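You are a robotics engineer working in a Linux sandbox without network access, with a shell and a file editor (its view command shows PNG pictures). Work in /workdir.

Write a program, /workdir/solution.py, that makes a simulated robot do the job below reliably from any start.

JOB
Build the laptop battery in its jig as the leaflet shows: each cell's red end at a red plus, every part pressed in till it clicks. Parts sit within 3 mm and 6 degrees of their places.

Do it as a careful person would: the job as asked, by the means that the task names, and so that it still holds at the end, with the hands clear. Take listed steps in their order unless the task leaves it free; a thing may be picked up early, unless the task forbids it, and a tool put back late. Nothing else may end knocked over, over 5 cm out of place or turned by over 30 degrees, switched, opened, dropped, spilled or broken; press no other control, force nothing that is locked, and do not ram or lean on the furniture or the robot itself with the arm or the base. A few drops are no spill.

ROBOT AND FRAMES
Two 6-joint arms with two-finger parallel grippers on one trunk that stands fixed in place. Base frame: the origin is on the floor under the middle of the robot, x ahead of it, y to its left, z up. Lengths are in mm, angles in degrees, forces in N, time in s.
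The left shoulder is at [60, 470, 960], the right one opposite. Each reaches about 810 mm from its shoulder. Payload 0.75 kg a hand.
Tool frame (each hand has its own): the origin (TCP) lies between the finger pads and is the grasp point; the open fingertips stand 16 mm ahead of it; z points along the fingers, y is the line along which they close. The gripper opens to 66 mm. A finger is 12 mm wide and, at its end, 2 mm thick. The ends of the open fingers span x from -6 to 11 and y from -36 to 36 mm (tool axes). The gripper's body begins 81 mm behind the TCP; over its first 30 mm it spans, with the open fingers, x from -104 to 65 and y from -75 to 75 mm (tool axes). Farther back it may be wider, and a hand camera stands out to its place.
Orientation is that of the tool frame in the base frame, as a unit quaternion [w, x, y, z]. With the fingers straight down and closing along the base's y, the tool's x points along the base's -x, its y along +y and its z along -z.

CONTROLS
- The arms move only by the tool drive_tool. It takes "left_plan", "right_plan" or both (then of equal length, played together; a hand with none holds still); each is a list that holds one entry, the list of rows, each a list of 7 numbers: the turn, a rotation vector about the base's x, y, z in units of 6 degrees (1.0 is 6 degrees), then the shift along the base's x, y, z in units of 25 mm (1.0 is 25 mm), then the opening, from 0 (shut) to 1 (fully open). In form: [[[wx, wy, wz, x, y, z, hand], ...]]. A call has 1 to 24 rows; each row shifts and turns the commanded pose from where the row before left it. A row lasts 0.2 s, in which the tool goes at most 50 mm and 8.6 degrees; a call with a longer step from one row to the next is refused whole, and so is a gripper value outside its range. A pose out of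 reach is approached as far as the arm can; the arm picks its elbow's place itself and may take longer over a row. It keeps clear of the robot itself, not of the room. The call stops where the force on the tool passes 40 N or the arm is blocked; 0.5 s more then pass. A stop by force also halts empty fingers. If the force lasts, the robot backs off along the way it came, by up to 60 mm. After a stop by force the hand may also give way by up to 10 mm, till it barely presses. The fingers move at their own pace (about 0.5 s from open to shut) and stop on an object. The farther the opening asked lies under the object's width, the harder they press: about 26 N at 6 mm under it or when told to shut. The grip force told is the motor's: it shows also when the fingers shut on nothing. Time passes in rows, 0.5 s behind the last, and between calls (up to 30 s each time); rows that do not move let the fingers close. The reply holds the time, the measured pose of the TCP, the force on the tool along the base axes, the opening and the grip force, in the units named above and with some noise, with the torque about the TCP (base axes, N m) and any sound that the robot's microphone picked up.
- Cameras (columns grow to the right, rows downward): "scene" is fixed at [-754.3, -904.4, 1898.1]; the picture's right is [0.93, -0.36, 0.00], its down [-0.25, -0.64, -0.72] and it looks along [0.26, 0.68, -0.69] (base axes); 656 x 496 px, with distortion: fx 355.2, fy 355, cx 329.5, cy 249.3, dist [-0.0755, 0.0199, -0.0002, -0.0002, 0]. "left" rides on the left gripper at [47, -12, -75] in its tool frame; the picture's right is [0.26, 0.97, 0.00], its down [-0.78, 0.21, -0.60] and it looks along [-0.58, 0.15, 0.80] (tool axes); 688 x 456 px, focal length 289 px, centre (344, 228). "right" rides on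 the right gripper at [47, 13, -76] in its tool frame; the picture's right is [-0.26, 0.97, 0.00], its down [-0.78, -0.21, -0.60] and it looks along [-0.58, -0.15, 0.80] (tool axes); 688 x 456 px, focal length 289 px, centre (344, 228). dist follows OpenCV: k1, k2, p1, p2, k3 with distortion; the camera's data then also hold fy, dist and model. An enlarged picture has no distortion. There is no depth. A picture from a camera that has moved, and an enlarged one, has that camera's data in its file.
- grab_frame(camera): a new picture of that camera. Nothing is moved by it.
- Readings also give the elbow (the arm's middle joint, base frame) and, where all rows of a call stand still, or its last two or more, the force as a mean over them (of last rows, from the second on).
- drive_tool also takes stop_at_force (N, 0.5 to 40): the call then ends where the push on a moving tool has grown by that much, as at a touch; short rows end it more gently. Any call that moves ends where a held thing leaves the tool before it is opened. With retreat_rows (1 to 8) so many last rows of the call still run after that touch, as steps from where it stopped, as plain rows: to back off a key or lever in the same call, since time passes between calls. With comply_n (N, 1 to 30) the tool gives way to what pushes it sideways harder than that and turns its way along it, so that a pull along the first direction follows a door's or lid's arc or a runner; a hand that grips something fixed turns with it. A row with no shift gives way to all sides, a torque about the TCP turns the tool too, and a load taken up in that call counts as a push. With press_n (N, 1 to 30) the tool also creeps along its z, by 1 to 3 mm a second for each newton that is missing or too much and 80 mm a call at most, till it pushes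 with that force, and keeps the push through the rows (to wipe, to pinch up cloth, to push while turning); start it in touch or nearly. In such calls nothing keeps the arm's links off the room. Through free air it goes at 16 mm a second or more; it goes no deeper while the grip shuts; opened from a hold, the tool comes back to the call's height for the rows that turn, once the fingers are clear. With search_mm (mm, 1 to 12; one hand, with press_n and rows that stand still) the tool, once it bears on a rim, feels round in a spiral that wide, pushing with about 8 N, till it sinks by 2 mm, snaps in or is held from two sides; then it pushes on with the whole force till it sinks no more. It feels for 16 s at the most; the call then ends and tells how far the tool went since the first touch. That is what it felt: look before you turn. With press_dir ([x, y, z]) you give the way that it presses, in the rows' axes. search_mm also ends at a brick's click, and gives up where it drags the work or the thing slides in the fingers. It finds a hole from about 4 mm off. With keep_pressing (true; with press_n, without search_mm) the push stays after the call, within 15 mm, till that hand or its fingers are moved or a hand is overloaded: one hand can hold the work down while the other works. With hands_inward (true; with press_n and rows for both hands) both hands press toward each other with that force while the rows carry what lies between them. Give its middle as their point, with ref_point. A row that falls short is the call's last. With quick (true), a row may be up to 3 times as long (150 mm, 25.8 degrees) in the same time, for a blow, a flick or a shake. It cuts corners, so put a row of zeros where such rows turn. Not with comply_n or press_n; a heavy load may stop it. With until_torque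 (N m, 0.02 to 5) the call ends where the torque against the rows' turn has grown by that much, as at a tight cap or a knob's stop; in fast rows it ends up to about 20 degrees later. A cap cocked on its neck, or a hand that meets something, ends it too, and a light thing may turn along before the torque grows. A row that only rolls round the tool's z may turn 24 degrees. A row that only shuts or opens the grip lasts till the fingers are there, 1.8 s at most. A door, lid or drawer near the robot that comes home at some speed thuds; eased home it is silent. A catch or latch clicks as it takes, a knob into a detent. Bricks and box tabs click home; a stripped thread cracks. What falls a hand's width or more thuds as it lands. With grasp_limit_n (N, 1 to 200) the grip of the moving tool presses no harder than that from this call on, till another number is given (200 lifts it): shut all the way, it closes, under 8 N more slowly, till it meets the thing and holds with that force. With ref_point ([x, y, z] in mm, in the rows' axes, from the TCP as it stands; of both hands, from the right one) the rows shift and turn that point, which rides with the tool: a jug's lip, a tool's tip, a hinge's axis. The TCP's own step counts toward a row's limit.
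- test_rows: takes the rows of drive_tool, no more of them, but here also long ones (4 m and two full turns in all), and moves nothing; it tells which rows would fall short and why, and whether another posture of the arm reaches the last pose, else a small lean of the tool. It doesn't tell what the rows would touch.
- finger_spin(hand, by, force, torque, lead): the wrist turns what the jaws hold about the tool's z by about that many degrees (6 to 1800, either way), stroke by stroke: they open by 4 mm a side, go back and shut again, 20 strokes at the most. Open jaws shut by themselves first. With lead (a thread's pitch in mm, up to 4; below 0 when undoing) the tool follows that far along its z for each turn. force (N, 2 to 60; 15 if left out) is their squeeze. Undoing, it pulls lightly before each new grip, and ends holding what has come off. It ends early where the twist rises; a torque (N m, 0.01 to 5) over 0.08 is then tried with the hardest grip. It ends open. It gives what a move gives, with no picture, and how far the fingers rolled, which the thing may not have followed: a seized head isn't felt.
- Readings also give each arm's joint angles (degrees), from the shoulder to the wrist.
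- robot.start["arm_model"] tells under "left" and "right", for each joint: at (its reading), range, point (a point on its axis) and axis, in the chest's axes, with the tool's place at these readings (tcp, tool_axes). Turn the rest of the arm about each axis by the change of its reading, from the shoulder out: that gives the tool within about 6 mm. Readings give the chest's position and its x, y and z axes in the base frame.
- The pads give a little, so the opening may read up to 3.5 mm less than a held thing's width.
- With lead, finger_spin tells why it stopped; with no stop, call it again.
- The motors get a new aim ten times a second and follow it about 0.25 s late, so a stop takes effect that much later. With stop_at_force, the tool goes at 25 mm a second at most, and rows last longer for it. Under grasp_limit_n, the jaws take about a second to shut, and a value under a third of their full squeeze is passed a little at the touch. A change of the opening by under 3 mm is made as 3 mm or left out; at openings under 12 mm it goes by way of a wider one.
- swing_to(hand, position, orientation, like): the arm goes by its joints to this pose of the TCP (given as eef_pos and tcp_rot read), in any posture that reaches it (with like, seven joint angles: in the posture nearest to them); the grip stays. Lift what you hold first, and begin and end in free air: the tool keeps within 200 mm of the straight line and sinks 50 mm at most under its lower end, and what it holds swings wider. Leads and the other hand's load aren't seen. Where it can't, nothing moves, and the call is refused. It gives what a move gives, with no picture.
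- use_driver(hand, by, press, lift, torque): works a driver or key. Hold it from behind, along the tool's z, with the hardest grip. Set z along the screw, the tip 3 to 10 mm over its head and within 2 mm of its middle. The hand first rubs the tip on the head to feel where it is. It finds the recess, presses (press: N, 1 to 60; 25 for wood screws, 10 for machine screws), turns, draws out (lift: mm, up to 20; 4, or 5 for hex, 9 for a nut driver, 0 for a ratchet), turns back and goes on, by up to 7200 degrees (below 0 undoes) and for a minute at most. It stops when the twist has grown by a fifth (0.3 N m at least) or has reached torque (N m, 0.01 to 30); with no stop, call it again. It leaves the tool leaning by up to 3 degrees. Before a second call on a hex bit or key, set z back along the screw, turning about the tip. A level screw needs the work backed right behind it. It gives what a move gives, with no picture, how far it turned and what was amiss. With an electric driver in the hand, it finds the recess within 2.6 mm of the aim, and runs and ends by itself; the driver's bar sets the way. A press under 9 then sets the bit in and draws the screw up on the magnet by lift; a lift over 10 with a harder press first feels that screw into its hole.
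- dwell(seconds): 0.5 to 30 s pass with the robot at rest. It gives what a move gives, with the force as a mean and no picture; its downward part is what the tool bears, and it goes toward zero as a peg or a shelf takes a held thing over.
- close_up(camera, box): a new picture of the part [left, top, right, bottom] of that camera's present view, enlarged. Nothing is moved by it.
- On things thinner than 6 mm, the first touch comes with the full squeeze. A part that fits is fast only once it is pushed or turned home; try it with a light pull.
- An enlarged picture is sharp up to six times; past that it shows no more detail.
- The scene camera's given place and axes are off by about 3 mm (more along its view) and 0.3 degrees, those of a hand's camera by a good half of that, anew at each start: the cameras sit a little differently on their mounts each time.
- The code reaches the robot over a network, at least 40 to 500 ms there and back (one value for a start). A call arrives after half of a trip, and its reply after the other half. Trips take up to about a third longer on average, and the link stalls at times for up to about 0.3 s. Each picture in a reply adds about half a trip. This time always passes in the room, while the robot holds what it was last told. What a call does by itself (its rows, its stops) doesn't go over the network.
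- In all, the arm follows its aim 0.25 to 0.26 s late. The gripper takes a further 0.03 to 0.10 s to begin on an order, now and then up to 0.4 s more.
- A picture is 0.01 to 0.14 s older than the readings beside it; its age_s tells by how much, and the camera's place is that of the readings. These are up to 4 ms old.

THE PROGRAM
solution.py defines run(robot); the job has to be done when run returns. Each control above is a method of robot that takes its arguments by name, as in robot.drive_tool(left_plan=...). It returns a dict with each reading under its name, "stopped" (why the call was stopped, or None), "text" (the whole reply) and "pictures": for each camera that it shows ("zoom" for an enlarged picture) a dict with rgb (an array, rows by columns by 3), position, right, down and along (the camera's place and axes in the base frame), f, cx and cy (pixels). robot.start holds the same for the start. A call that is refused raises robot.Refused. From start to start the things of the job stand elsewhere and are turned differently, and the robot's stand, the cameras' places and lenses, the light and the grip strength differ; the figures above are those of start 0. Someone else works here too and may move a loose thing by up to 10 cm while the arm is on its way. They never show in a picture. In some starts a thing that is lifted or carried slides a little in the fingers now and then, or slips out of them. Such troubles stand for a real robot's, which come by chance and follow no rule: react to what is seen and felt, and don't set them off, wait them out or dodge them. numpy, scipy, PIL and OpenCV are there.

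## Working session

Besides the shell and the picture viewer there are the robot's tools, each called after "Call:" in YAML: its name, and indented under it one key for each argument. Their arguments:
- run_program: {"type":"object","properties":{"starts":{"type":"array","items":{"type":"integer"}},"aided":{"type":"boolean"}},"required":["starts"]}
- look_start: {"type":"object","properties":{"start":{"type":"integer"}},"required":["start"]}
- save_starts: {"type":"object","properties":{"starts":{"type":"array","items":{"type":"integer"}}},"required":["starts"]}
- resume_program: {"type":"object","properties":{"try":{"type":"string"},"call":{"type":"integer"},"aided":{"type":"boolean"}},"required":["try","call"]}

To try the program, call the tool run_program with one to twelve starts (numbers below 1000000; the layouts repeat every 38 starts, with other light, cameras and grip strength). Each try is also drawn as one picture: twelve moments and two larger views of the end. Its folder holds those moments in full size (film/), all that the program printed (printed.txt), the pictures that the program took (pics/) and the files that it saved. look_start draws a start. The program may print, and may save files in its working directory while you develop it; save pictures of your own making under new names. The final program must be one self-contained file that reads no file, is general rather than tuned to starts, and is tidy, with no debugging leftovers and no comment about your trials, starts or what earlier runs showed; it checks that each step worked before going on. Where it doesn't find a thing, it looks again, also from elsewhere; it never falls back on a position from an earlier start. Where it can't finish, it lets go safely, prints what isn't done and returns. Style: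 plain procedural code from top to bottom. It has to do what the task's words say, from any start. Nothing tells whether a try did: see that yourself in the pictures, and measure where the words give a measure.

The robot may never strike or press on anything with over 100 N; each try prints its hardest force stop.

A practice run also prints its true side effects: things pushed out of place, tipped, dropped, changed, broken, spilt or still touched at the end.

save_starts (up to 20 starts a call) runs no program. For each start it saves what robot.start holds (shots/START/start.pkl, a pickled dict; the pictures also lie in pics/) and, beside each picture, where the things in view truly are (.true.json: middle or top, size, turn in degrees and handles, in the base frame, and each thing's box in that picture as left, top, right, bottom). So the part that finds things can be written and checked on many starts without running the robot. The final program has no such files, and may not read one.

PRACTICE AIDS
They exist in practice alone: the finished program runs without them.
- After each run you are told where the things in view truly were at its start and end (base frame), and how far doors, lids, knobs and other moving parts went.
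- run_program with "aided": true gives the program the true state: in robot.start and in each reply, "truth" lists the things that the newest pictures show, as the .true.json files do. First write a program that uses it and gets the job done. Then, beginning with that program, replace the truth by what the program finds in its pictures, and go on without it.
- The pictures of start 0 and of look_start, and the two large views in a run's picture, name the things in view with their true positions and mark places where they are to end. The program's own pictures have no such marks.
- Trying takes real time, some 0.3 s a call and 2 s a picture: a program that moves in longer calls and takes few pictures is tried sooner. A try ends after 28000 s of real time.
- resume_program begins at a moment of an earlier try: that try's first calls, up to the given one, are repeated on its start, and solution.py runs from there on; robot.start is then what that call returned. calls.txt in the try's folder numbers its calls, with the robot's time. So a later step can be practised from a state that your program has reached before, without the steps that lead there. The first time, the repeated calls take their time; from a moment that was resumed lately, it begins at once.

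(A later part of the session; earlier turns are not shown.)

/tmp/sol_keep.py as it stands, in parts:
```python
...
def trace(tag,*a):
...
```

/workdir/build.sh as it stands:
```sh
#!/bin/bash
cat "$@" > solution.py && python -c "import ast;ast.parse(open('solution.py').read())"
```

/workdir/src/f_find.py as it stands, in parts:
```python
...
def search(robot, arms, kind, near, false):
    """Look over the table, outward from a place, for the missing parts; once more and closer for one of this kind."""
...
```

Call:
run_program:
  starts: [20,21,22,23,24,25,26,27,28,29]
  aided: false

```text
start 20: the program ran to its end; ended at 1370 s after 683 calls; force stops 0; side effects: none; picture: runs/041_start20/film.png
truly, at the start (base frame, mm): controller board middle [328.0, -277.0, 750.0], turned -1.0 degrees; battery connector middle [285.0, -94.0, 753.0], turned -101.0 degrees; contact plate middle [328.0, -253.0, 757.0], turned -90.0 degrees; contact plate middle [328.0, -303.0, 757.0], turned -90.0 degrees; battery cell middle [302.0, 204.0, 757.0], turned 2.0 degrees; battery cell middle [368.0, 192.0, 757.0], turned 90.0 degrees; battery cell middle [439.0, 190.0, 757.0], turned 0.0 degrees; battery cell middle [294.0, 43.0, 757.0], turned -69.0 degrees; battery cell middle [382.0, 107.0, 757.0], turned 56.0 degrees; battery cell middle [447.0, 43.0, 757.0], turned 90.0 degrees; battery lid middle [540.0, -163.0, 755.0], turned 134.0 degrees; battery shell middle [377.0, -78.0, 758.0], turned -90.0 degrees; battery parts board middle [413.0, -78.0, 748.0], turned -90.0 degrees
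truly, at the end (base frame, mm): controller board middle [391.0, -78.0, 760.0], turned -90.0 degrees; contact plate middle [364.0, -43.0, 760.0], turned -90.0 degrees; battery cell middle [353.0, -7.0, 760.0], turned -90.0 degrees; battery cell middle [353.0, -78.0, 760.0], turned -90.0 degrees; battery cell middle [375.0, -78.0, 760.0], turned -90.0 degrees; battery cell middle [375.0, -7.0, 760.0], turned -90.0 degrees; battery lid middle [369.0, -78.0, 767.0], turned -90.0 degrees; yellow plug middle [563.0, -777.0, 745.0], turned -90.0 degrees
The battery is built.

start 21: the program ran to its end; ended at 1446 s after 775 calls; force stops 1, the hardest at 44 N; side effects: none; picture: runs/041_start21/film.png
truly, at the start (base frame, mm): controller board middle [290.0, -384.0, 746.0], turned 53.0 degrees; battery connector middle [284.0, 15.0, 753.0], turned -91.0 degrees; contact plate middle [328.0, -203.0, 757.0], turned -90.0 degrees; contact plate middle [328.0, -253.0, 757.0], turned -90.0 degrees; battery cell middle [282.0, 330.0, 749.0], turned 23.0 degrees; battery cell middle [368.0, 242.0, 757.0], turned 90.0 degrees; battery cell middle [431.0, 252.0, 757.0], turned -135.0 degrees; battery cell middle [276.0, 209.0, 757.0], turned -105.0 degrees; battery cell middle [350.0, 160.0, 757.0], turned -8.0 degrees; battery cell middle [473.0, 147.0, 757.0], turned 166.0 degrees; battery lid middle [506.0, -149.0, 755.0], turned -91.0 degrees; battery shell middle [377.0, -28.0, 758.0], turned -90.0 degrees; battery parts board middle [413.0, -28.0, 748.0], turned -90.0 degrees; battery leaflet middle [709.0, -31.0, 873.0], turned -83.0 degrees
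truly, at the end (base frame, mm): controller board middle [391.0, -28.0, 760.0], turned -90.0 degrees; battery connector middle [406.0, -28.0, 760.0], turned 90.0 degrees; contact plate middle [364.0, -63.0, 760.0], turned -90.0 degrees; contact plate middle [364.0, 8.0, 760.0], turned 90.0 degrees; battery cell middle [353.0, 43.0, 760.0], turned -90.0 degrees; battery cell middle [353.0, -99.0, 760.0], turned -90.0 degrees; battery cell middle [353.0, -28.0, 760.0], turned -90.0 degrees; battery cell middle [375.0, 43.0, 760.0], turned -90.0 degrees; battery cell middle [375.0, -99.0, 760.0], turned -90.0 degrees; battery cell middle [375.0, -28.0, 760.0], turned -90.0 degrees; battery lid middle [369.0, -28.0, 767.0], turned -90.0 degrees; yellow plug middle [562.0, -727.0, 745.0], turned -90.0 degrees
The battery is built.

start 22: the program ran to its end; ended at 2109 s after 911 calls; force stops 0; side effects: none; picture: runs/041_start22/film.png
truly, at the start (base frame, mm): controller board middle [540.0, -311.0, 750.0], turned -82.0 degrees; battery connector middle [365.0, -164.0, 753.0], turned 60.0 degrees; contact plate middle [378.0, -203.0, 757.0], turned -90.0 degrees; contact plate middle [378.0, -253.0, 757.0], turned -90.0 degrees; battery cell middle [379.0, 339.0, 749.0], turned -2.0 degrees; battery cell middle [418.0, 242.0, 757.0], turned 90.0 degrees; battery cell middle [487.0, 243.0, 757.0], turned -179.0 degrees; battery cell middle [328.0, 173.0, 757.0], turned 154.0 degrees; battery cell middle [418.0, 152.0, 757.0], turned -90.0 degrees; battery cell middle [514.0, 139.0, 757.0], turned -138.0 degrees; battery lid middle [580.0, -97.0, 755.0], turned -49.0 degrees; battery shell middle [427.0, -28.0, 758.0], turned -90.0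 degrees; battery parts board middle [463.0, -28.0, 748.0], turned -90.0 degrees
truly, at the end (base frame, mm): battery connector middle [456.0, -29.0, 760.0], turned 90.0 degrees; battery lid middle [419.0, -29.0, 767.0], turned -90.0 degrees; yellow plug middle [612.0, -727.0, 745.0], turned -90.0 degrees
The battery is built.

start 23: the program ran to its end; ended at 1631 s after 727 calls; force stops 0; side effects: none; picture: runs/041_start23/film.png
truly, at the start (base frame, mm): controller board middle [367.0, -277.0, 750.0], turned -92.0 degrees; battery connector middle [449.0, -258.0, 753.0], turned 52.0 degrees; contact plate middle [328.0, -203.0, 757.0], turned -90.0 degrees; contact plate middle [328.0, -253.0, 757.0], turned -90.0 degrees; battery cell middle [269.0, 185.0, 757.0], turned -86.0 degrees; battery cell middle [368.0, 242.0, 757.0], turned 90.0 degrees; battery cell middle [440.0, 233.0, 757.0], turned -93.0 degrees; battery cell middle [276.0, 90.0, 757.0], turned -124.0 degrees; battery cell middle [368.0, 152.0, 757.0], turned -90.0 degrees; battery cell middle [489.0, 130.0, 757.0], turned -18.0 degrees; battery lid middle [541.0, -38.0, 755.0], turned -149.0 degrees; battery shell middle [377.0, -28.0, 758.0], turned -90.0 degrees; battery parts board middle [413.0, -28.0, 748.0], turned -90.0 degrees
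truly, at the end (base frame, mm): controller board middle [390.0, -28.0, 760.0], turned -90.0 degrees; battery connector middle [405.0, -28.0, 760.0], turned -91.0 degrees; contact plate middle [364.0, -63.0, 760.0], turned 90.0 degrees; contact plate middle [364.0, 8.0, 760.0], turned 90.0 degrees; battery cell middle [353.0, -99.0, 760.0], turned -90.0 degrees; battery cell middle [353.0, -28.0, 760.0], turned -90.0 degrees; battery cell middle [353.0, 43.0, 760.0], turned -90.0 degrees; battery cell middle [375.0, -99.0, 760.0], turned -90.0 degrees; battery cell middle [375.0, -28.0, 760.0], turned -90.0 degrees; battery cell middle [375.0, 43.0, 760.0], turned -90.0 degrees; battery lid middle [368.0, -28.0, 767.0], turned -90.0 degrees; yellow plug middle [562.0, -727.0, 745.0], turned -90.0 degrees
The battery is built.

start 24: the program ran to its end; ended at 2242 s after 1069 calls; force stops 0; side effects: none; picture: runs/041_start24/film.png
truly, at the start (base frame, mm): controller board middle [322.0, -137.0, 750.0], turned -140.0 degrees; contact plate middle [378.0, -303.0, 757.0], turned -90.0 degrees; contact plate middle [378.0, -353.0, 757.0], turned -90.0 degrees; battery cell middle [368.0, 142.0, 757.0], turned -90.0 degrees; battery cell middle [418.0, 142.0, 757.0], turned 90.0 degrees; battery cell middle [466.0, 235.0, 749.0], turned 32.0 degrees; battery cell middle [261.0, 3.0, 749.0], turned -29.0 degrees; battery cell middle [418.0, 52.0, 757.0], turned -90.0 degrees; battery cell middle [468.0, 52.0, 757.0], turned -90.0 degrees; battery lid middle [598.0, -51.0, 755.0], turned -106.0 degrees; battery shell middle [427.0, -128.0, 758.0], turned -90.0 degrees; battery parts board middle [463.0, -128.0, 748.0], turned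 -90.0 degrees
truly, at the end (base frame, mm): controller board middle [441.0, -128.0, 760.0], turned -90.0 degrees; battery cell middle [403.0, -199.0, 760.0], turned -90.0 degrees; battery cell middle [425.0, -57.0, 760.0], turned -90.0 degrees; battery cell middle [403.0, -128.0, 760.0], turned -90.0 degrees; battery cell middle [425.0, -199.0, 760.0], turned -90.0 degrees; battery cell middle [425.0, -128.0, 760.0], turned -90.0 degrees; battery lid middle [598.0, -51.0, 755.0], turned -107.0 degrees; battery shell middle [428.0, -128.0, 758.0], turned -90.0 degrees
Not done: cell, lid

start 25: the program ran to its end; ended at 1503 s after 765 calls; force stops 0; side effects: none; picture: runs/041_start25/film.png
truly, at the start (base frame, mm): controller board middle [340.0, -358.0, 748.0], turned -95.0 degrees; battery connector middle [396.0, -298.0, 753.0], turned 57.0 degrees; contact plate middle [378.0, -203.0, 757.0], turned -90.0 degrees; contact plate middle [378.0, -253.0, 757.0], turned -90.0 degrees; battery cell middle [361.0, 319.0, 753.0], turned 100.0 degrees; battery cell middle [418.0, 242.0, 757.0], turned 90.0 degrees; battery cell middle [505.0, 381.0, 749.0], turned -2.0 degrees; battery cell middle [317.0, 164.0, 757.0], turned -79.0 degrees; battery cell middle [418.0, 152.0, 757.0], turned -90.0 degrees; battery cell middle [468.0, 152.0, 757.0], turned -90.0 degrees; battery lid middle [545.0, -127.0, 755.0], turned -74.0 degrees; battery shell middle [427.0, -28.0, 758.0], turned -90.0 degrees; battery parts board middle [463.0, -28.0, 748.0], turned -90.0 degrees
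truly, at the end (base frame, mm): controller board middle [440.0, -28.0, 760.0], turned 90.0 degrees; contact plate middle [414.0, -64.0, 760.0], turned 89.0 degrees; contact plate middle [414.0, 7.0, 760.0], turned 90.0 degrees; battery cell middle [403.0, -28.0, 760.0], turned -90.0 degrees; battery cell middle [403.0, -99.0, 760.0], turned -90.0 degrees; battery cell middle [403.0, 43.0, 760.0], turned -90.0 degrees; battery cell middle [425.0, 43.0, 760.0], turned -90.0 degrees; battery cell middle [425.0, -99.0, 760.0], turned -90.0 degrees; battery cell middle [425.0, -28.0, 760.0], turned -90.0 degrees; battery lid middle [418.0, -28.0, 767.0], turned -90.0 degrees; yellow plug middle [613.0, -727.0, 745.0], turned -90.0 degrees
The battery is built.

start 26: the program ran to its end; ended at 1545 s after 721 calls; force stops 0; side effects: none; picture: runs/041_start26/film.png
truly, at the start (base frame, mm): controller board middle [513.0, -258.0, 750.0], turned -147.0 degrees; battery connector middle [324.0, -331.0, 745.0], turned -27.0 degrees; contact plate middle [378.0, -153.0, 757.0], turned -90.0 degrees; contact plate middle [378.0, -203.0, 757.0], turned -90.0 degrees; battery cell middle [336.0, 243.0, 757.0], turned 15.0 degrees; battery cell middle [418.0, 292.0, 757.0], turned 90.0 degrees; battery cell middle [497.0, 302.0, 757.0], turned 18.0 degrees; battery cell middle [326.0, 139.0, 757.0], turned 35.0 degrees; battery cell middle [418.0, 202.0, 757.0], turned -90.0 degrees; battery cell middle [468.0, 202.0, 757.0], turned -90.0 degrees; battery lid middle [622.0, -60.0, 754.0], turned -60.0 degrees; battery shell middle [427.0, 22.0, 758.0], turned -90.0 degrees; battery parts board middle [463.0, 22.0, 748.0], turned -90.0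 degrees
truly, at the end (base frame, mm): battery connector middle [456.0, 22.0, 760.0], turned -90.0 degrees; battery lid middle [419.0, 22.0, 767.0], turned -90.0 degrees
The battery is built.

start 27: the program ran to its end; ended at 1474 s after 801 calls; force stops 0; side effects: none; picture: runs/041_start27/film.png
truly, at the start (base frame, mm): controller board middle [522.0, -201.0, 750.0], turned -81.0 degrees; battery connector middle [339.0, -59.0, 753.0], turned 115.0 degrees; contact plate middle [378.0, -103.0, 757.0], turned -90.0 degrees; contact plate middle [378.0, -153.0, 757.0], turned -90.0 degrees; battery cell middle [345.0, 295.0, 757.0], turned -154.0 degrees; battery cell middle [418.0, 342.0, 757.0], turned 90.0 degrees; battery cell middle [468.0, 342.0, 757.0], turned -90.0 degrees; battery cell middle [264.0, 223.0, 749.0], turned 33.0 degrees; battery cell middle [418.0, 252.0, 757.0], turned -90.0 degrees; battery cell middle [513.0, 228.0, 757.0], turned -159.0 degrees; battery lid middle [548.0, 72.0, 755.0], turned -90.0 degrees; battery shell middle [427.0, 72.0, 758.0], turned -90.0 degrees; battery parts board middle [463.0, 72.0, 748.0], turned -90.0 degrees
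truly, at the end (base frame, mm): battery connector middle [456.0, 71.0, 760.0], turned 90.0 degrees; battery lid middle [419.0, 71.0, 767.0], turned -90.0 degrees; yellow plug middle [612.0, -627.0, 745.0], turned -90.0 degrees
The battery is built.

start 28: the program ran to its end; ended at 1567 s after 835 calls; force stops 0; side effects: none; picture: runs/041_start28/film.png
truly, at the start (base frame, mm): controller board middle [344.0, -20.0, 750.0], turned 111.0 degrees; battery connector middle [346.0, -262.0, 749.0], turned -151.0 degrees; contact plate middle [378.0, -103.0, 757.0], turned -90.0 degrees; contact plate middle [378.0, -153.0, 757.0], turned -90.0 degrees; battery cell middle [314.0, 326.0, 757.0], turned 100.0 degrees; battery cell middle [418.0, 342.0, 757.0], turned 90.0 degrees; battery cell middle [468.0, 342.0, 757.0], turned -90.0 degrees; battery cell middle [343.0, 136.0, 757.0], turned 18.0 degrees; battery cell middle [390.0, 245.0, 757.0], turned 81.0 degrees; battery cell middle [508.0, 224.0, 757.0], turned 38.0 degrees; battery lid middle [548.0, -25.0, 755.0], turned 102.0 degrees; battery shell middle [427.0, 72.0, 758.0], turned -90.0 degrees; battery parts board middle [463.0, 72.0, 748.0], turned -90.0 degrees
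truly, at the end (base frame, mm): battery connector middle [456.0, 72.0, 760.0], turned 90.0 degrees; battery lid middle [419.0, 72.0, 767.0], turned -90.0 degrees; yellow plug middle [612.0, -627.0, 745.0], turned -90.0 degrees
The battery is built.

start 29: the program ran to its end; ended at 1811 s after 826 calls; force stops 0; side effects: none; picture: runs/041_start29/film.png
truly, at the start (base frame, mm): controller board middle [531.0, -329.0, 750.0], turned 96.0 degrees; battery connector middle [305.0, -309.0, 750.0], turned -107.0 degrees; contact plate middle [378.0, -303.0, 757.0], turned -90.0 degrees; contact plate middle [378.0, -353.0, 757.0], turned -90.0 degrees; battery cell middle [370.0, 201.0, 755.0], turned -95.0 degrees; battery cell middle [431.0, 235.0, 749.0], turned 53.0 degrees; battery cell middle [468.0, 142.0, 757.0], turned -90.0 degrees; battery cell middle [368.0, 52.0, 757.0], turned 90.0 degrees; battery cell middle [418.0, 52.0, 757.0], turned -90.0 degrees; battery cell middle [528.0, 35.0, 757.0], turned -163.0 degrees; battery lid middle [625.0, -169.0, 753.0], turned 85.0 degrees; battery shell middle [427.0, -128.0, 758.0], turned -90.0 degrees; battery parts board middle [463.0, -128.0, 748.0], turned -90.0 degrees
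truly, at the end (base frame, mm): controller board middle [441.0, -129.0, 760.0], turned 90.0 degrees; contact plate middle [414.0, -93.0, 760.0], turned -90.0 degrees; battery cell middle [403.0, -129.0, 760.0], turned -90.0 degrees; battery cell middle [403.0, -58.0, 760.0], turned -90.0 degrees; battery cell middle [425.0, -129.0, 760.0], turned -90.0 degrees; battery cell middle [425.0, -58.0, 760.0], turned -90.0 degrees; battery lid middle [419.0, -129.0, 767.0], turned -90.0 degrees; battery shell middle [428.0, -129.0, 758.0], turned -90.0 degrees
The battery is built.
```

View /workdir/runs/041_start24/film.png

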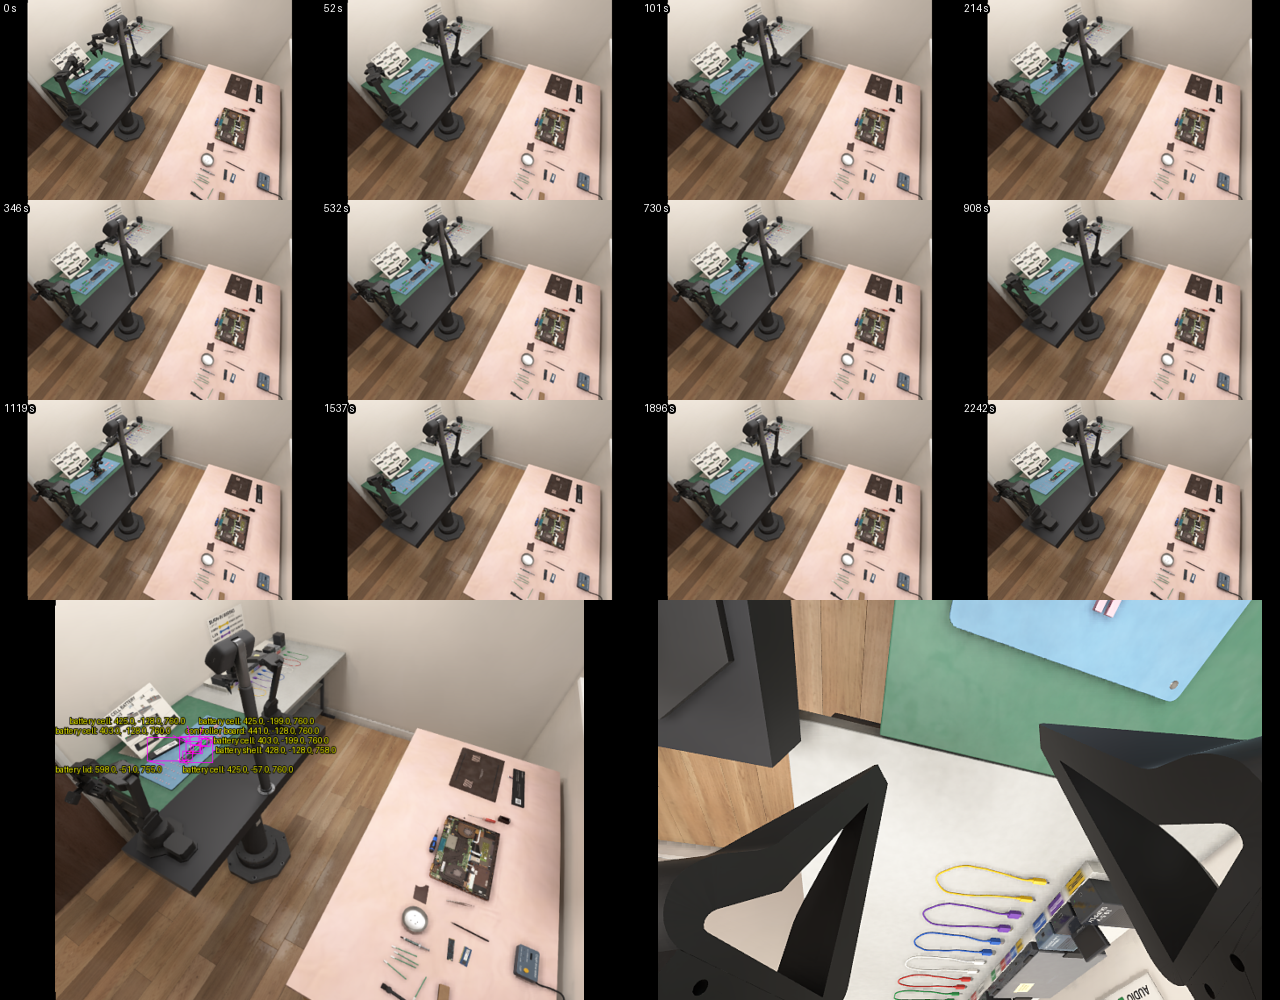

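```bash
cd /workdir && ls runs/041_start24 runs/041_start24/film; ls runs/041_start24/pics | wc -l; head -5 runs/041_start24/calls.txt | cut -c1-250; grep -n -iE "stop|heard|thud" runs/041_start24/calls.txt | cut -c1-200 | head -40; echo; grep -n -iE "stop|thud" runs/041_start21/calls.txt | cut -c1-250 | head
```

```text
runs/041_start24:
calls.txt
film
film.png
pics
printed.txt
solution.py

runs/041_start24/film:
00_0s.png
01_52s.png
02_101s.png
03_214s.png
04_346s.png
05_532s.png
06_730s.png
07_908s.png
08_1119s.png
09_1537s.png
10_1896s.png
11_2242s.png
482
1 5.6 s drive_tool
2 8.7 s drive_tool
3 11.7 s drive_tool
4 11.8 s grab_frame
5 12.0 s grab_frame
```

```bash
cd /workdir && ls runs/041_start24/pics | grep png | tr '\n' ' ' | sed 's/_left.png/L/g; s/_right.png/R/g; s/_scene.png/S/g'; echo; cat runs/041_start24/pics/$(ls runs/041_start24/pics | grep json | tail -1); awk '{print $1,$2,$4}' runs/041_start24/calls.txt | grep grab | awk '{printf "%s@%d ", $1,$2}'
```

```text
000L 000R 000S 006R 007R 009R 012R 016R 019R 028L 030L 033L 036L 040L 043L 052R 059L 066R 068R 071R 078L 084R 086R 089R 091R 093R 097R 1004R 1010L 1012L 1014L 1016L 1018L 1021L 1025R 1027R 1029R 1031R 1033R 1035R 1037R 1039R 1042R 1047L 1053R 1055R 1057R 1062L 1064L 1069R 106R 1074L 1076L 1084R 1086R 1093L 1096L 1102R 1104R 1106R 1108R 110R 1110R 1112R 1114R 1117R 1119R 1121R 1123R 1128L 1131L 1133L 1136L 1138L 116L 118L 133L 136L 142R 144R 159R 163R 181R 188R 190R 195R 200R 214R 218R 223L 226L 253L 257L 262R 264R 280R 285R 296R 303R 305R 308R 311R 319R 322R 334R 343R 345R 347R 351R 362R 365R 380R 388R 395L 397L 406R 417R 420R 435R 440R 443R 454R 460L 462L 465L 479L 482L 490L 498R 501R 519R 525L 527L 535R 546R 548R 551R 554R 556R 558R 561R 565R 580R 582R 584R 587R 591R 595R 610R 612R 615R 617R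 620R 625R 637R 639R 642R 644R 646R 648R 654L 656L 662R 664R 666R 668R 670R 672R 677L 679L 681L 683L 686L 689L 691L 696L 704L 707L 724L 733R 736R 759R 761R 763R 765R 773L 778R 780R 785L 787L 789L 791L 797R 802L 806R 808R 810R 812R 814R 816R 818R 824L 826L 833R 847R 850R 858R 863R 867R 884R 886R 888R 890R 892R 897L 899L 902L 904L 910R 912R 914R 916R 919R 921R 923R 927L 930L 932L 934L 938L 946L 950L 962L 970R 973R 985R 987R 989R 991R 997L 999L 
{"position": [282.4, 51.1, 1018.2], "right": [-0.9442, 0.3075, -0.1188], "down": [0.248, 0.9, 0.3584], "along": [0.217, 0.3089, -0.926], "f": 288.8, "cx": 344.0, "cy": 228.0, "age_s": 0.114}4@11 5@12 7@15 9@20 12@27 14@32 20@57 21@57 23@62 25@67 28@77 30@81 36@103 41@118 46@133 48@136 50@140 55@156 60@171 62@175 64@181 66@185 68@188 71@197 79@206 82@215 87@230 89@232 103@253 105@260 110@274 112@276 126@300 129@308 146@324 153@335 155@340 159@353 163@365 177@379 180@390 185@405 187@407 208@442 211@452 216@467 218@468 232@490 236@503 247@513 254@522 256@527 258@532 261@537 269@546 272@556 283@566 292@578 294@582 296@587 299@594 310@605 313@615 327@628 335@639 341@661 343@666 351@696 362@708 365@718 379@731 384@739 387@745 398@758 403@777 405@782 408@792 422@806 424@816 432@823 440@850 443@855 460@872 466@892 468@897 475@927 486@939 488@947 491@952 493@956 495@961 497@968 500@976 504@993 518@1010 520@1015 522@1019 525@1026 529@1038 533@1055 547@1072 549@1075 552@1082 554@1088 557@1094 562@1115 573@1131 575@1134 578@1141 580@1145 582@1149 584@1151 590@1172 592@1175 597@1192 599@1196 601@1200 603@1202 605@1207 607@1211 612@1226 614@1230 616@1234 618@1236 621@1243 623@1247 625@1251 630@1272 638@1281 641@1294 658@1310 666@1338 669@1343 692@1367 694@1372 696@1375 698@1378 705@1402 710@1420 712@1423 717@1439 719@1441 721@1446 723@1449 728@1469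 733@1489 737@1502 739@1505 741@1510 743@1514 745@1518 747@1520 749@1523 754@1539 756@1543 763@1571 777@1586 780@1599 788@1606 793@1614 796@1620 813@1638 815@1642 817@1645 819@1647 821@1649 826@1666 828@1668 831@1675 833@1678 839@1696 841@1698 843@1701 845@1704 847@1706 849@1712 851@1714 855@1728 858@1735 860@1739 862@1744 866@1759 874@1768 878@1786 889@1796 897@1823 900@1828 912@1841 914@1845 916@1848 918@1851 924@1871 926@1874 931@1890 936@1906 938@1910 940@1914 942@1918 944@1921 947@1928 951@1938 953@1941 955@1943 957@1949 959@1953 961@1955 963@1958 965@1961 968@1970 973@1991 978@2011 980@2015 982@2017 987@2035 989@2038 994@2057 999@2078 1001@2081 1008@2107 1010@2109 1017@2135 1020@2143 1026@2162 1028@2164 1030@2168 1032@2170 1034@2174 1036@2177 1038@2180 1041@2186 1043@2191 1045@2195 1047@2198 1052@2213 1054@2216 1056@2219 1059@2227 1061@2232 
```

```bash
cd /workdir && cp solution.py final_041.py && ./build.sh src/*.py xc.py && python - <<'EOF'
import cv2,numpy as np
d='runs/041_start24/pics/'
n=['000_left','000_right','028_left','030_left','033_left','036_left','040_left','043_left','059_left']
ims=[]
for k in n:
    im=cv2.resize(cv2.imread(d+k+'.png'),(516,342)); cv2.putText(im,k,(5,20),0,0.7,(0,255,255),2); ims.append(im)
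cv2.imwrite('/tmp/m.png',np.vstack([np.hstack(ims[i:i+3]) for i in range(0,9,3)]))
EOF
```

```text
(no output)
```

View /tmp/m.png

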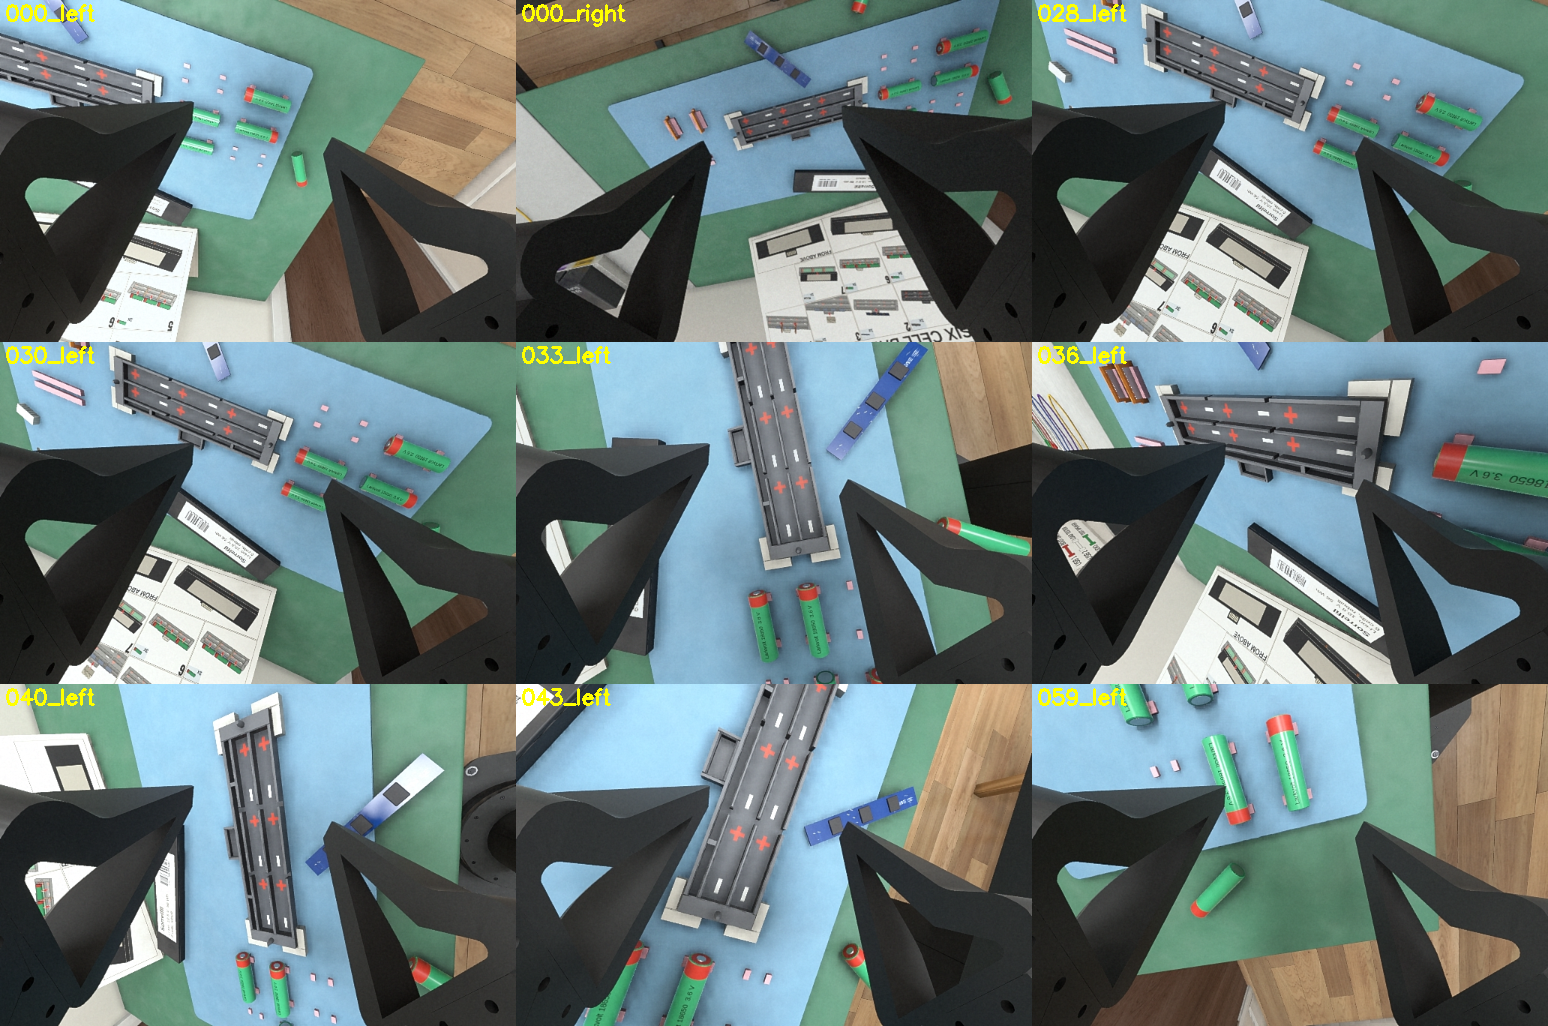

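Call:
run_program:
  starts: [24,21]
  aided: true

```text
start 24: the program ran to its end; ended at 2133 s after 1074 calls; force stops 0; side effects: none; picture: runs/042_start24/film.png
truly, at the start (base frame, mm): controller board middle [322.0, -137.0, 750.0], turned -140.0 degrees; contact plate middle [378.0, -303.0, 757.0], turned -90.0 degrees; contact plate middle [378.0, -353.0, 757.0], turned -90.0 degrees; battery cell middle [368.0, 142.0, 757.0], turned -90.0 degrees; battery cell middle [418.0, 142.0, 757.0], turned 90.0 degrees; battery cell middle [466.0, 235.0, 749.0], turned 32.0 degrees; battery cell middle [261.0, 3.0, 749.0], turned -29.0 degrees; battery cell middle [418.0, 52.0, 757.0], turned -90.0 degrees; battery cell middle [468.0, 52.0, 757.0], turned -90.0 degrees; battery lid middle [598.0, -51.0, 755.0], turned -106.0 degrees; battery shell middle [427.0, -128.0, 758.0], turned -90.0 degrees; battery parts board middle [463.0, -128.0, 748.0], turned -90.0 degrees
truly, at the end (base frame, mm): controller board middle [441.0, -128.0, 760.0], turned 90.0 degrees; battery connector middle [456.0, -128.0, 760.0], turned -90.0 degrees; contact plate middle [414.0, -163.0, 760.0], turned 90.0 degrees; contact plate middle [414.0, -92.0, 760.0], turned 90.0 degrees; battery cell middle [425.0, -57.0, 760.0], turned -90.0 degrees; battery cell middle [403.0, -199.0, 760.0], turned -90.0 degrees; battery cell middle [403.0, -128.0, 760.0], turned -90.0 degrees; battery cell middle [425.0, -199.0, 760.0], turned -90.0 degrees; battery cell middle [425.0, -128.0, 760.0], turned -90.0 degrees; battery lid middle [598.0, -51.0, 755.0], turned -107.0 degrees; battery shell middle [428.0, -128.0, 758.0], turned -90.0 degrees
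Not done: cell, lid

start 21: the program ran to its end; ended at 1471 s after 756 calls; force stops 0; side effects: none; picture: runs/042_start21/film.png
truly, at the start (base frame, mm): controller board middle [290.0, -384.0, 746.0], turned 53.0 degrees; battery connector middle [284.0, 15.0, 753.0], turned -91.0 degrees; contact plate middle [328.0, -203.0, 757.0], turned -90.0 degrees; contact plate middle [328.0, -253.0, 757.0], turned -90.0 degrees; battery cell middle [282.0, 330.0, 749.0], turned 23.0 degrees; battery cell middle [368.0, 242.0, 757.0], turned 90.0 degrees; battery cell middle [431.0, 252.0, 757.0], turned -135.0 degrees; battery cell middle [276.0, 209.0, 757.0], turned -105.0 degrees; battery cell middle [350.0, 160.0, 757.0], turned -8.0 degrees; battery cell middle [473.0, 147.0, 757.0], turned 166.0 degrees; battery lid middle [506.0, -149.0, 755.0], turned -91.0 degrees; battery shell middle [377.0, -28.0, 758.0], turned -90.0 degrees; battery parts board middle [413.0, -28.0, 748.0], turned -90.0 degrees; battery leaflet middle [709.0, -31.0, 873.0], turned -83.0 degrees
truly, at the end (base frame, mm): controller board middle [390.0, -28.0, 760.0], turned -90.0 degrees; battery connector middle [405.0, -28.0, 760.0], turned 90.0 degrees; contact plate middle [364.0, -64.0, 760.0], turned -90.0 degrees; contact plate middle [364.0, 7.0, 760.0], turned -90.0 degrees; battery cell middle [353.0, 43.0, 760.0], turned -90.0 degrees; battery cell middle [352.0, -99.0, 760.0], turned -90.0 degrees; battery cell middle [353.0, -28.0, 760.0], turned -90.0 degrees; battery cell middle [375.0, 43.0, 760.0], turned -90.0 degrees; battery cell middle [375.0, -99.0, 760.0], turned -90.0 degrees; battery cell middle [375.0, -28.0, 760.0],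 turned -90.0 degrees; battery lid middle [368.0, -28.0, 767.0], turned -90.0 degrees; yellow plug middle [562.0, -727.0, 745.0], turned -90.0 degrees
The battery is built.
```

```bash
cd /workdir && grep -E "=====|GONE|!!|spot cell|seen cell|PLAN cell|TRAVEL|missed|draw" runs/042_start24/trace.txt | grep -v "heard: snap'\] None" | cut -c1-190 | awk '$1>330' | head -90; grep -c "search" runs/042_start24/trace.txt; grep "search" runs/042_start24/trace.txt | tail -n 45 | cut -c1-100
```

```text
358 ========= plate [ -4.5 -35.5  12. ] cpu 53 t 667.0
395 ========= plate [-4.5 35.5 12. ] cpu 60 t 725.5
401    seen cell share 0.99 seen 94 sur 0.9 paint 0.91/0.97 [ -0.26   0.06  -0.04   0.18 180.1    7.3 ] true [0, 180, 9] -90.0/0
403    seen cell share 0.94 seen 189 sur 0.2 paint 0.94/1.00 [ -0.84   0.06  -0.2    0.15 180.54   8.08] true [0, 180, 9] -90.0/0
403 PLAN cell [  0.15 180.54   8.08] 1.9 r w18 tip[0, -6, -1] a[0.3, 0.3, -0.9]
422 PLAN cell [ -0.3  179.51  35.01] 1.7 r w18 tip[1, -5, -2] a[0.2, 0.3, -0.9]
441    seen cell share 0.99 seen 96 sur 0.6 paint 0.81/0.75 [ -0.31  15.     0.14   6.85 -70.73  11.55] true [7, -71, 12] -90.0/19
457    seen cell share 0.96 seen 103 sur 0.9 paint 0.82/0.72 [ -0.58  -0.     0.1    6.68 -70.18  12.14] true [7, -71, 12] -90.0/20
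457 ========= cell [  6.5 -71.   12. ] cpu 69 t 847.0
462    seen cell share 1.00 seen 95 sur 0.6 paint 0.91/1.00 [ -0.83  -0.    -0.08  50.16 180.45   7.38] true [50, 180, 9] -90.0/0
464    seen cell share 0.95 seen 201 sur 0.3 paint 0.92/1.00 [ -0.96  -0.    -0.09  50.05 180.5    8.4 ] true [50, 180, 9] -90.0/0
464 PLAN cell [ 50.05 180.5    8.4 ] 3.4 l w18 tip[0, 13, 0] a[0.0, -0.5, -0.9]
478 PLAN cell [ 48.57 180.08  33.76] 2.9 l w18 tip[0, 14, 0] a[0.0, -0.5, -0.9]
500    seen cell share 1.00 seen 93 sur 3.9 paint 0.74/0.89 [ -0.4  -15.     0.11   6.82   1.63  12.31] true [7, 1, 12] -90.0/22
523    seen cell share 0.94 seen 89 sur 0.8 paint 0.77/0.83 [-0.05 -0.    0.05  6.68  0.92 12.29] true [7, 1, 12] -90.0/22
523 ========= cell [ 6.5  0.  12. ] cpu 83 t 966.5
529    seen cell share 1.00 seen 98 sur 0.7 paint 0.68/1.00 [  -0.64   -0.36   60.51 -157.33  130.73   -0.09] true [-157, 131, 1] -29.0/112
531    seen cell share 0.94 seen 205 sur 0.2 paint 0.71/1.00 [  -0.8    -0.45   60.7  -157.6   130.85    0.84] true [-157, 131, 1] -29.0/112
531 PLAN cell [-157.6   130.85    0.84] 1.4 r w18 tip[0, 0, 0] a[0.0, -0.0, -1.0]
548   !! ['heard: thud'] stopped in row 6 (right hand): the held thing left the tool; the commanded pose is now the measured one right [-156.59  130.99   30.01] [ 2.04  5.22 -3.96]
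555    seen cell share 0.00 seen 0 sur 0.0 paint 0.29/0.15 [  0.     0.    52.83 -65.66   4.59   9.  ] true [7, 1, 12] -90.0/22
558    seen cell share 0.09 seen 202 sur 2.7 paint -0.43/1.00 [   0.36    0.01   59.29 -159.65  131.19   29.71] true [-50, 270, 9] -90.0/0
623    seen cell share 1.00 seen 98 sur 0.5 paint 0.79/1.00 [ -0.61  -0.01  -0.07 -50.21 270.44   7.58] true [-50, 270, 9] -90.0/0
625    seen cell share 0.97 seen 193 sur 0.4 paint 0.88/1.00 [ -1.22  -0.01  -0.29 -50.08 270.72   8.68] true [-50, 270, 9] -90.0/0
625 PLAN cell [-50.08 270.72   8.68] 2.1 l w18 tip[0, 20, -1] a[0.0, -0.3, -1.0]
636 PLAN cell [-50.63 270.56  37.  ] 2.0 l w18 tip[0, 20, -2] a[-0.0, -0.3, -1.0]
658    seen cell share 0.97 seen 95 sur 0.3 paint 0.81/0.75 [-0.18  0.    0.2   6.75 70.92 11.72] true [7, 71, 12] -90.0/0
675    seen cell share 0.97 seen 96 sur 0.8 paint 0.71/0.74 [-0.26  0.    0.13  6.59 71.53 11.72] true [7, 71, 12] -90.0/0
675 ========= cell [ 6.5 71.  12. ] cpu 111 t 1316.1
741    seen cell share 0.96 seen 96 sur 0.7 paint 0.82/1.00 [   0.      0.81 -180.     -0.08  269.39    7.24] true [0, 270, 9] 90.0/0
743    seen cell share 0.93 seen 193 sur 0.3 paint 0.88/1.00 [ -0.    -0.34 179.98   0.03 269.53   8.21] true [0, 270, 9] 90.0/0
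743 PLAN cell [  0.03 269.53   8.21] 4.6 r w18 tip[0, 12, -1] a[-0.2, -0.5, -0.8]
761 PLAN cell [ -1.1  268.71  35.05] 2.2 r w18 tip[0, 13, -1] a[-0.2, -0.5, -0.8]
780    seen cell share 0.99 seen 86 sur 3.4 paint 0.74/0.89 [ -0.12 -15.     0.24 -15.46 -69.56  11.86] true [-15, -70, 12] -90.0/22
799    seen cell share 0.97 seen 92 sur 1.0 paint 0.71/0.89 [ -0.25   0.     0.32 -15.34 -69.89  12.64] true [-15, -71, 12] -90.0/21
799 ========= cell [-15.5 -71.   12. ] cpu 126 t 1592.3
801        spot cell [ -4.77 -71.18   6.  ] share 0.99 seen 74 sur 0.1 paint 0.75/0.90 [ 6.97  2.37 18.74]
856    seen cell share 1.00 seen 98 sur 0.7 paint 0.74/1.00 [ -0.61  -1.04 121.81  47.43 361.8    0.41] true [48, 363, 1] 32.0/152
858    seen cell share 0.97 seen 208 sur 0.3 paint 0.86/1.00 [ -0.23  -0.36 121.74  47.5  361.93   1.35] true [48, 363, 1] 32.0/152
858 PLAN cell [ 47.5  361.93   1.35] 3.1 l w18 tip[0, 13, 0] a[0.0, -0.5, -0.9]
870 PLAN cell [ 48.26 362.16  30.25] 2.3 l w18 tip[0, 14, 1] a[0.0, -0.5, -0.9]
896    seen cell share 0.99 seen 92 sur 1.4 paint 0.72/1.00 [ -0.44 -15.    -0.   -15.22   0.86  11.92] true [-15, 0, 12] -90.0/158
914    seen cell share 0.97 seen 92 sur 0.3 paint 0.72/1.00 [ -0.15  -0.     0.02 -15.49   0.59  12.  ] true [-15, 0, 12] -90.0/158
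914 ========= cell [-15.5   0.   12. ] cpu 146 t 1806.1
936        spot cell [ -4.24 -59.81   6.  ] share 0.91 seen 126 sur 0.2 paint 0.73/0.94 [-15.53 -69.49  14.37]
936        spot cell [-4.24 15.2   6.  ] share 1.00 seen 37 sur 0.0 paint 0.76/0.94 [-15.07 -69.51  11.66]
990        spot cell [-4.05 64.64  6.  ] share 1.00 seen 36 sur 0.0 paint 0.74/0.78 [ 5.85 71.95 11.17]
996        spot cell [-4.56  4.83  6.  ] share 0.92 seen 48 sur 0.0 paint 0.70/0.91 [  4.78 -69.94  10.72]
1034        spot cell [ -4.82 -53.89   6.  ] share 0.92 seen 113 sur 0.0 paint 0.72/0.88 [-15.31 -70.86  12.89]
147
973    search [-91.81 294.9  262.98] left 0 ['cell']
978    search [-18.62  30.65 188.89] left 155 ['cell']
980    search [-76.41  49.48 193.65] left 142 ['cell']
982    search [-33.76  -5.86 197.7 ] left 137 ['cell']
984    search [ 15.6   -6.68 192.26] left 133 ['cell']
986    search [ 52.55  10.13 191.11] left 130 ['cell']
988    search [106.28 -28.07 192.98] left 128 ['cell']
990    search [ 68.87 -59.6  195.65] left 120 ['cell']
992    search [ -9.21  63.07 195.41] left 117 ['cell']
994    search [ 116.97 -103.82  191.16] left 114 ['cell']
996    search [121.97 -12.62 180.02] left 110 ['cell']
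1002    search [ 87.53 179.6  187.96] left 107 ['cell']
1004    search [-42.62 199.34 187.12] left 95 ['cell']
1006    search [-71.06 206.62 190.96] left 82 ['cell']
1008    search [-148.97  227.25  187.83] left 77 ['cell']
1010    search [-72.87 356.96 188.4 ] left 74 ['cell']
1012    search [-45.31 370.36 192.53] left 70 ['cell']
1014    search [-93.59 426.68 192.7 ] left 69 ['cell']
1016    search [-89.61 460.03 192.78] left 66 ['cell']
1020    search [ -42.51 -170.04  183.93] left 64 ['cell']
1022    search [ -41.58 -167.87  194.15] left 61 ['cell']
1024    search [ -40.61 -222.46  197.6 ] left 57 ['cell']
1026    search [-129.66 -199.05  191.12] left 52 ['cell']
1028    search [-142.32 -252.92  194.62] left 51 ['cell']
1030    search [-141.68 -280.14  187.7 ] left 47 ['cell']
1032    search [-141.49 -331.57  195.85] left 44 ['cell']
1034    search [ -47.82 -314.95  189.7 ] left 40 ['cell']
1036    search [ -41.53 -110.76  188.23] left 36 ['cell']
1038    search [  44.33 -300.58  193.93] left 35 ['cell']
1040    search [  83.04 -199.26  187.48] left 30 ['cell']
1042    search [ 141.57 -207.11  189.44] left 27 ['cell']
1044    search [ 175.44 -186.46  190.18] left 25 ['cell']
1046    search [ 151.34 -240.24  193.06] left 24 ['cell']
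1048    search [ 139.33 -312.98  194.17] left 22 ['cell']
1050    search [ 110.14 -308.41  185.1 ] left 21 ['cell']
1052    search [  48.13 -367.08  187.94] left 20 ['cell']
1054    search [  87.8  -449.33  191.76] left 19 ['cell']
1056    search [ 178.35 -324.88  194.15] left 15 ['cell']
1058    search [ 192.34 -310.01  192.87] left 14 ['cell']
1060    search [ 206.03 -464.64  193.33] left 13 ['cell']
1062    search [ 180.79 -494.97  197.09] left 12 ['cell']
1064    search [ 139.23 -472.43  181.81] left 10 ['cell']
1066    search [ -18.59 -522.13  185.74] left 7 ['cell']
1068    search [-109.49 -520.12  183.7 ] left 2 ['cell']
1072    search [206.93 529.06 168.8 ] left 1 ['cell']
```

```bash
cd /workdir && awk '$1>=529 && $1<=560' runs/042_start24/trace.txt | cut -c1-170; ls runs/042_start24/pics | grep png | awk -F_ '$1>=525 && $1<=575' | tr '\n' ' '; echo; python - <<'EOF'
import glob,re
for f in sorted(glob.glob('runs/0[2-4]*/trace.txt')):
    L=open(f).read().split('\n')
    for i,l in enumerate(L):
        if 'left the tool' in l:
            prev=[p for p in L[:i] if ' PLAN ' in p][-1]
            kind=prev.split()[2]
            nxt=[p for p in L[i:] if ' PLAN ' in p][:1]
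            g=lambda s:re.search(r'\[(.*?)\]',s).group(1)
            tip=re.findall(r'\[(.*?)\]',l)[-2]
            print(f.split('/')[1],kind,'from [%s]'%' '.join('%.0f'%float(x) for x in g(prev).split()),re.search(r'row \d+',l).group(0),'tip [%s]'%' '.join('%.0f'%float(x) for x in tip.split()),'next',nxt and '[%s]'%' '.join('%.0f'%float(x) for x in g(nxt[0]).split()),'THUD' if 'thud' in l else '')
EOF
```

```text
529        look l [-62.  30.  99. -12.  36. -89.] share 0.92 seen 353 sur 1.2 [-0.04 -0.09  0.05  0.25  0.2   0.41] 
529    seen cell share 1.00 seen 98 sur 0.7 paint 0.68/1.00 [  -0.64   -0.36   60.51 -157.33  130.73   -0.09] true [-157, 131, 1] -29.0/112
529 evidence inf
531        look l [ -49.   39.   91.  -42.   57. -100.] share 0.97 seen 30 sur 0.9 [ 0.   -0.03 -0.03  0.21 -0.07  0.05] BADLOOK
531    seen cell share 0.94 seen 205 sur 0.2 paint 0.71/1.00 [  -0.8    -0.45   60.7  -157.6   130.85    0.84] true [-157, 131, 1] -29.0/112
531 evidence inf
531 off 197.5876349298877 False False 0
531 PLAN cell [-157.6   130.85    0.84] 1.4 r w18 tip[0, 0, 0] a[0.0, -0.0, -1.0]
538        look r [67. 45. 72. -3. 67. 96.] share 0.89 seen 369 sur 2.5 [ 0.06  0.07  0.04 -0.26  0.26 -0.58] 
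538    pick share 0.95 seen 115 sur 1.7 paint 0.76/0.94 [-156.99  130.66    0.47] true [-157, 131, 1] -29.0/112
542        settle [ 0.22 -0.18  0.03  1.18 -0.28  0.78]
545        settle [-0.17 -0.02  0.01  0.04  0.36  0.34]
548   !! ['heard: thud'] stopped in row 6 (right hand): the held thing left the tool; the commanded pose is now the measured one right [-156.59  130.99   30.01] [ 2.04  5
549        look r [66. 44. 73. -2. 65. 96.] share 0.90 seen 131 sur 0.1 [ 0.01 -0.01 -0.01 -0.05 -0.06  0.03] 
555        look l [-60.  26. 101. -12.  40. -87.] share 0.93 seen 535 sur 3.6 [-0.11 -0.08  0.09  0.74  0.07  0.67] 
555    seen cell share 0.00 seen 0 sur 0.0 paint 0.29/0.15 [  0.     0.    52.83 -65.66   4.59   9.  ] true [7, 1, 12] -90.0/22
558        look l [ -59.   46.   62.  -13.   82. -114.] share 0.96 seen 230 sur 0.7 [ 0.   -0.05 -0.05  0.11 -0.13  0.19] 
558    seen cell share 0.09 seen 202 sur 2.7 paint -0.43/1.00 [   0.36    0.01   59.29 -159.65  131.19   29.71] true [-50, 270, 9] -90.0/0
531_left.png 534_left.png 546_left.png 554_right.png 557_right.png 
021_start3 controller from [103 -283 30] row 18 tip [10 -55 69] next [37 -28 11] 
021_start3 controller from [36 -27 38] row 10 tip [37 41 62] next [42 8 12] 
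021_start7 cell from [7 -70 14] row 3 tip [7 -66 31] next [8 -69 28] 
030_start1 cell from [18 357 32] row 5 tip [32 335 49] next [-95 353 1] 
030_start2 cell from [-50 180 37] row 7 tip [-36 134 56] next [-36 143 9] 
030_start2 cell from [131 180 36] row 9 tip [87 124 72] next [101 137 9] 
030_start8 lid from [-88 -49 77] row 7 tip [-38 27 37] next [106 -113 6] 
031_start17 controller from [137 -223 33] row 5 tip [134 -198 60] next [112 -217 1] 
031_start17 cell from [0 181 8] row 6 tip [-0 192 36] next [-0 185 8] 
037_start76 cell from [-102 191 9] row 5 tip [-103 191 38] next [-0 270 9] THUD
037_start76 cell from [3 420 30] row 9 tip [34 360 54] next [29 364 1] 
037_start76 cell from [29 364 30] row 3 tip [41 346 52] next [46 362 1] 
037_start82 controller from [144 -224 32] row 4 tip [155 -195 78] next [140 -245 2] 
037_start82 cell from [91 175 8] row 6 tip [88 189 37] next [86 179 8] 
040_start122 cell from [-98 174 9] row 5 tip [-73 172 34] next [-85 173 9] 
040_start128 cell from [-50 180 9] row 5 tip [-50 179 39] next [-50 179 8] 
040_start129 cell from [69 339 5] row 7 tip [69 339 34] next [6 389 1] 
040_start130 controller from [-79 -16 31] row 23 tip [-24 -164 68] next [-82 -143 5] 
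040_start130 cell from [79 166 35] row 5 tip [38 -32 75] next [71 -128 8] 
040_start130 cell from [-48 178 39] row 3 tip [8 70 25] next [-0 270 9] 
040_start131 cell from [0 268 37] row 5 tip [16 232 78] next [20 233 8] 
042_start21 cell from [-0 269 8] row 7 tip [1 251 37] next [0 265 9] 
042_start21 cell from [1 266 38] row 4 tip [12 220 78] next [0 241 8] 
042_start24 cell from [-158 131 1] row 6 tip [-157 131 30] next [-50 271 9] THUD
```

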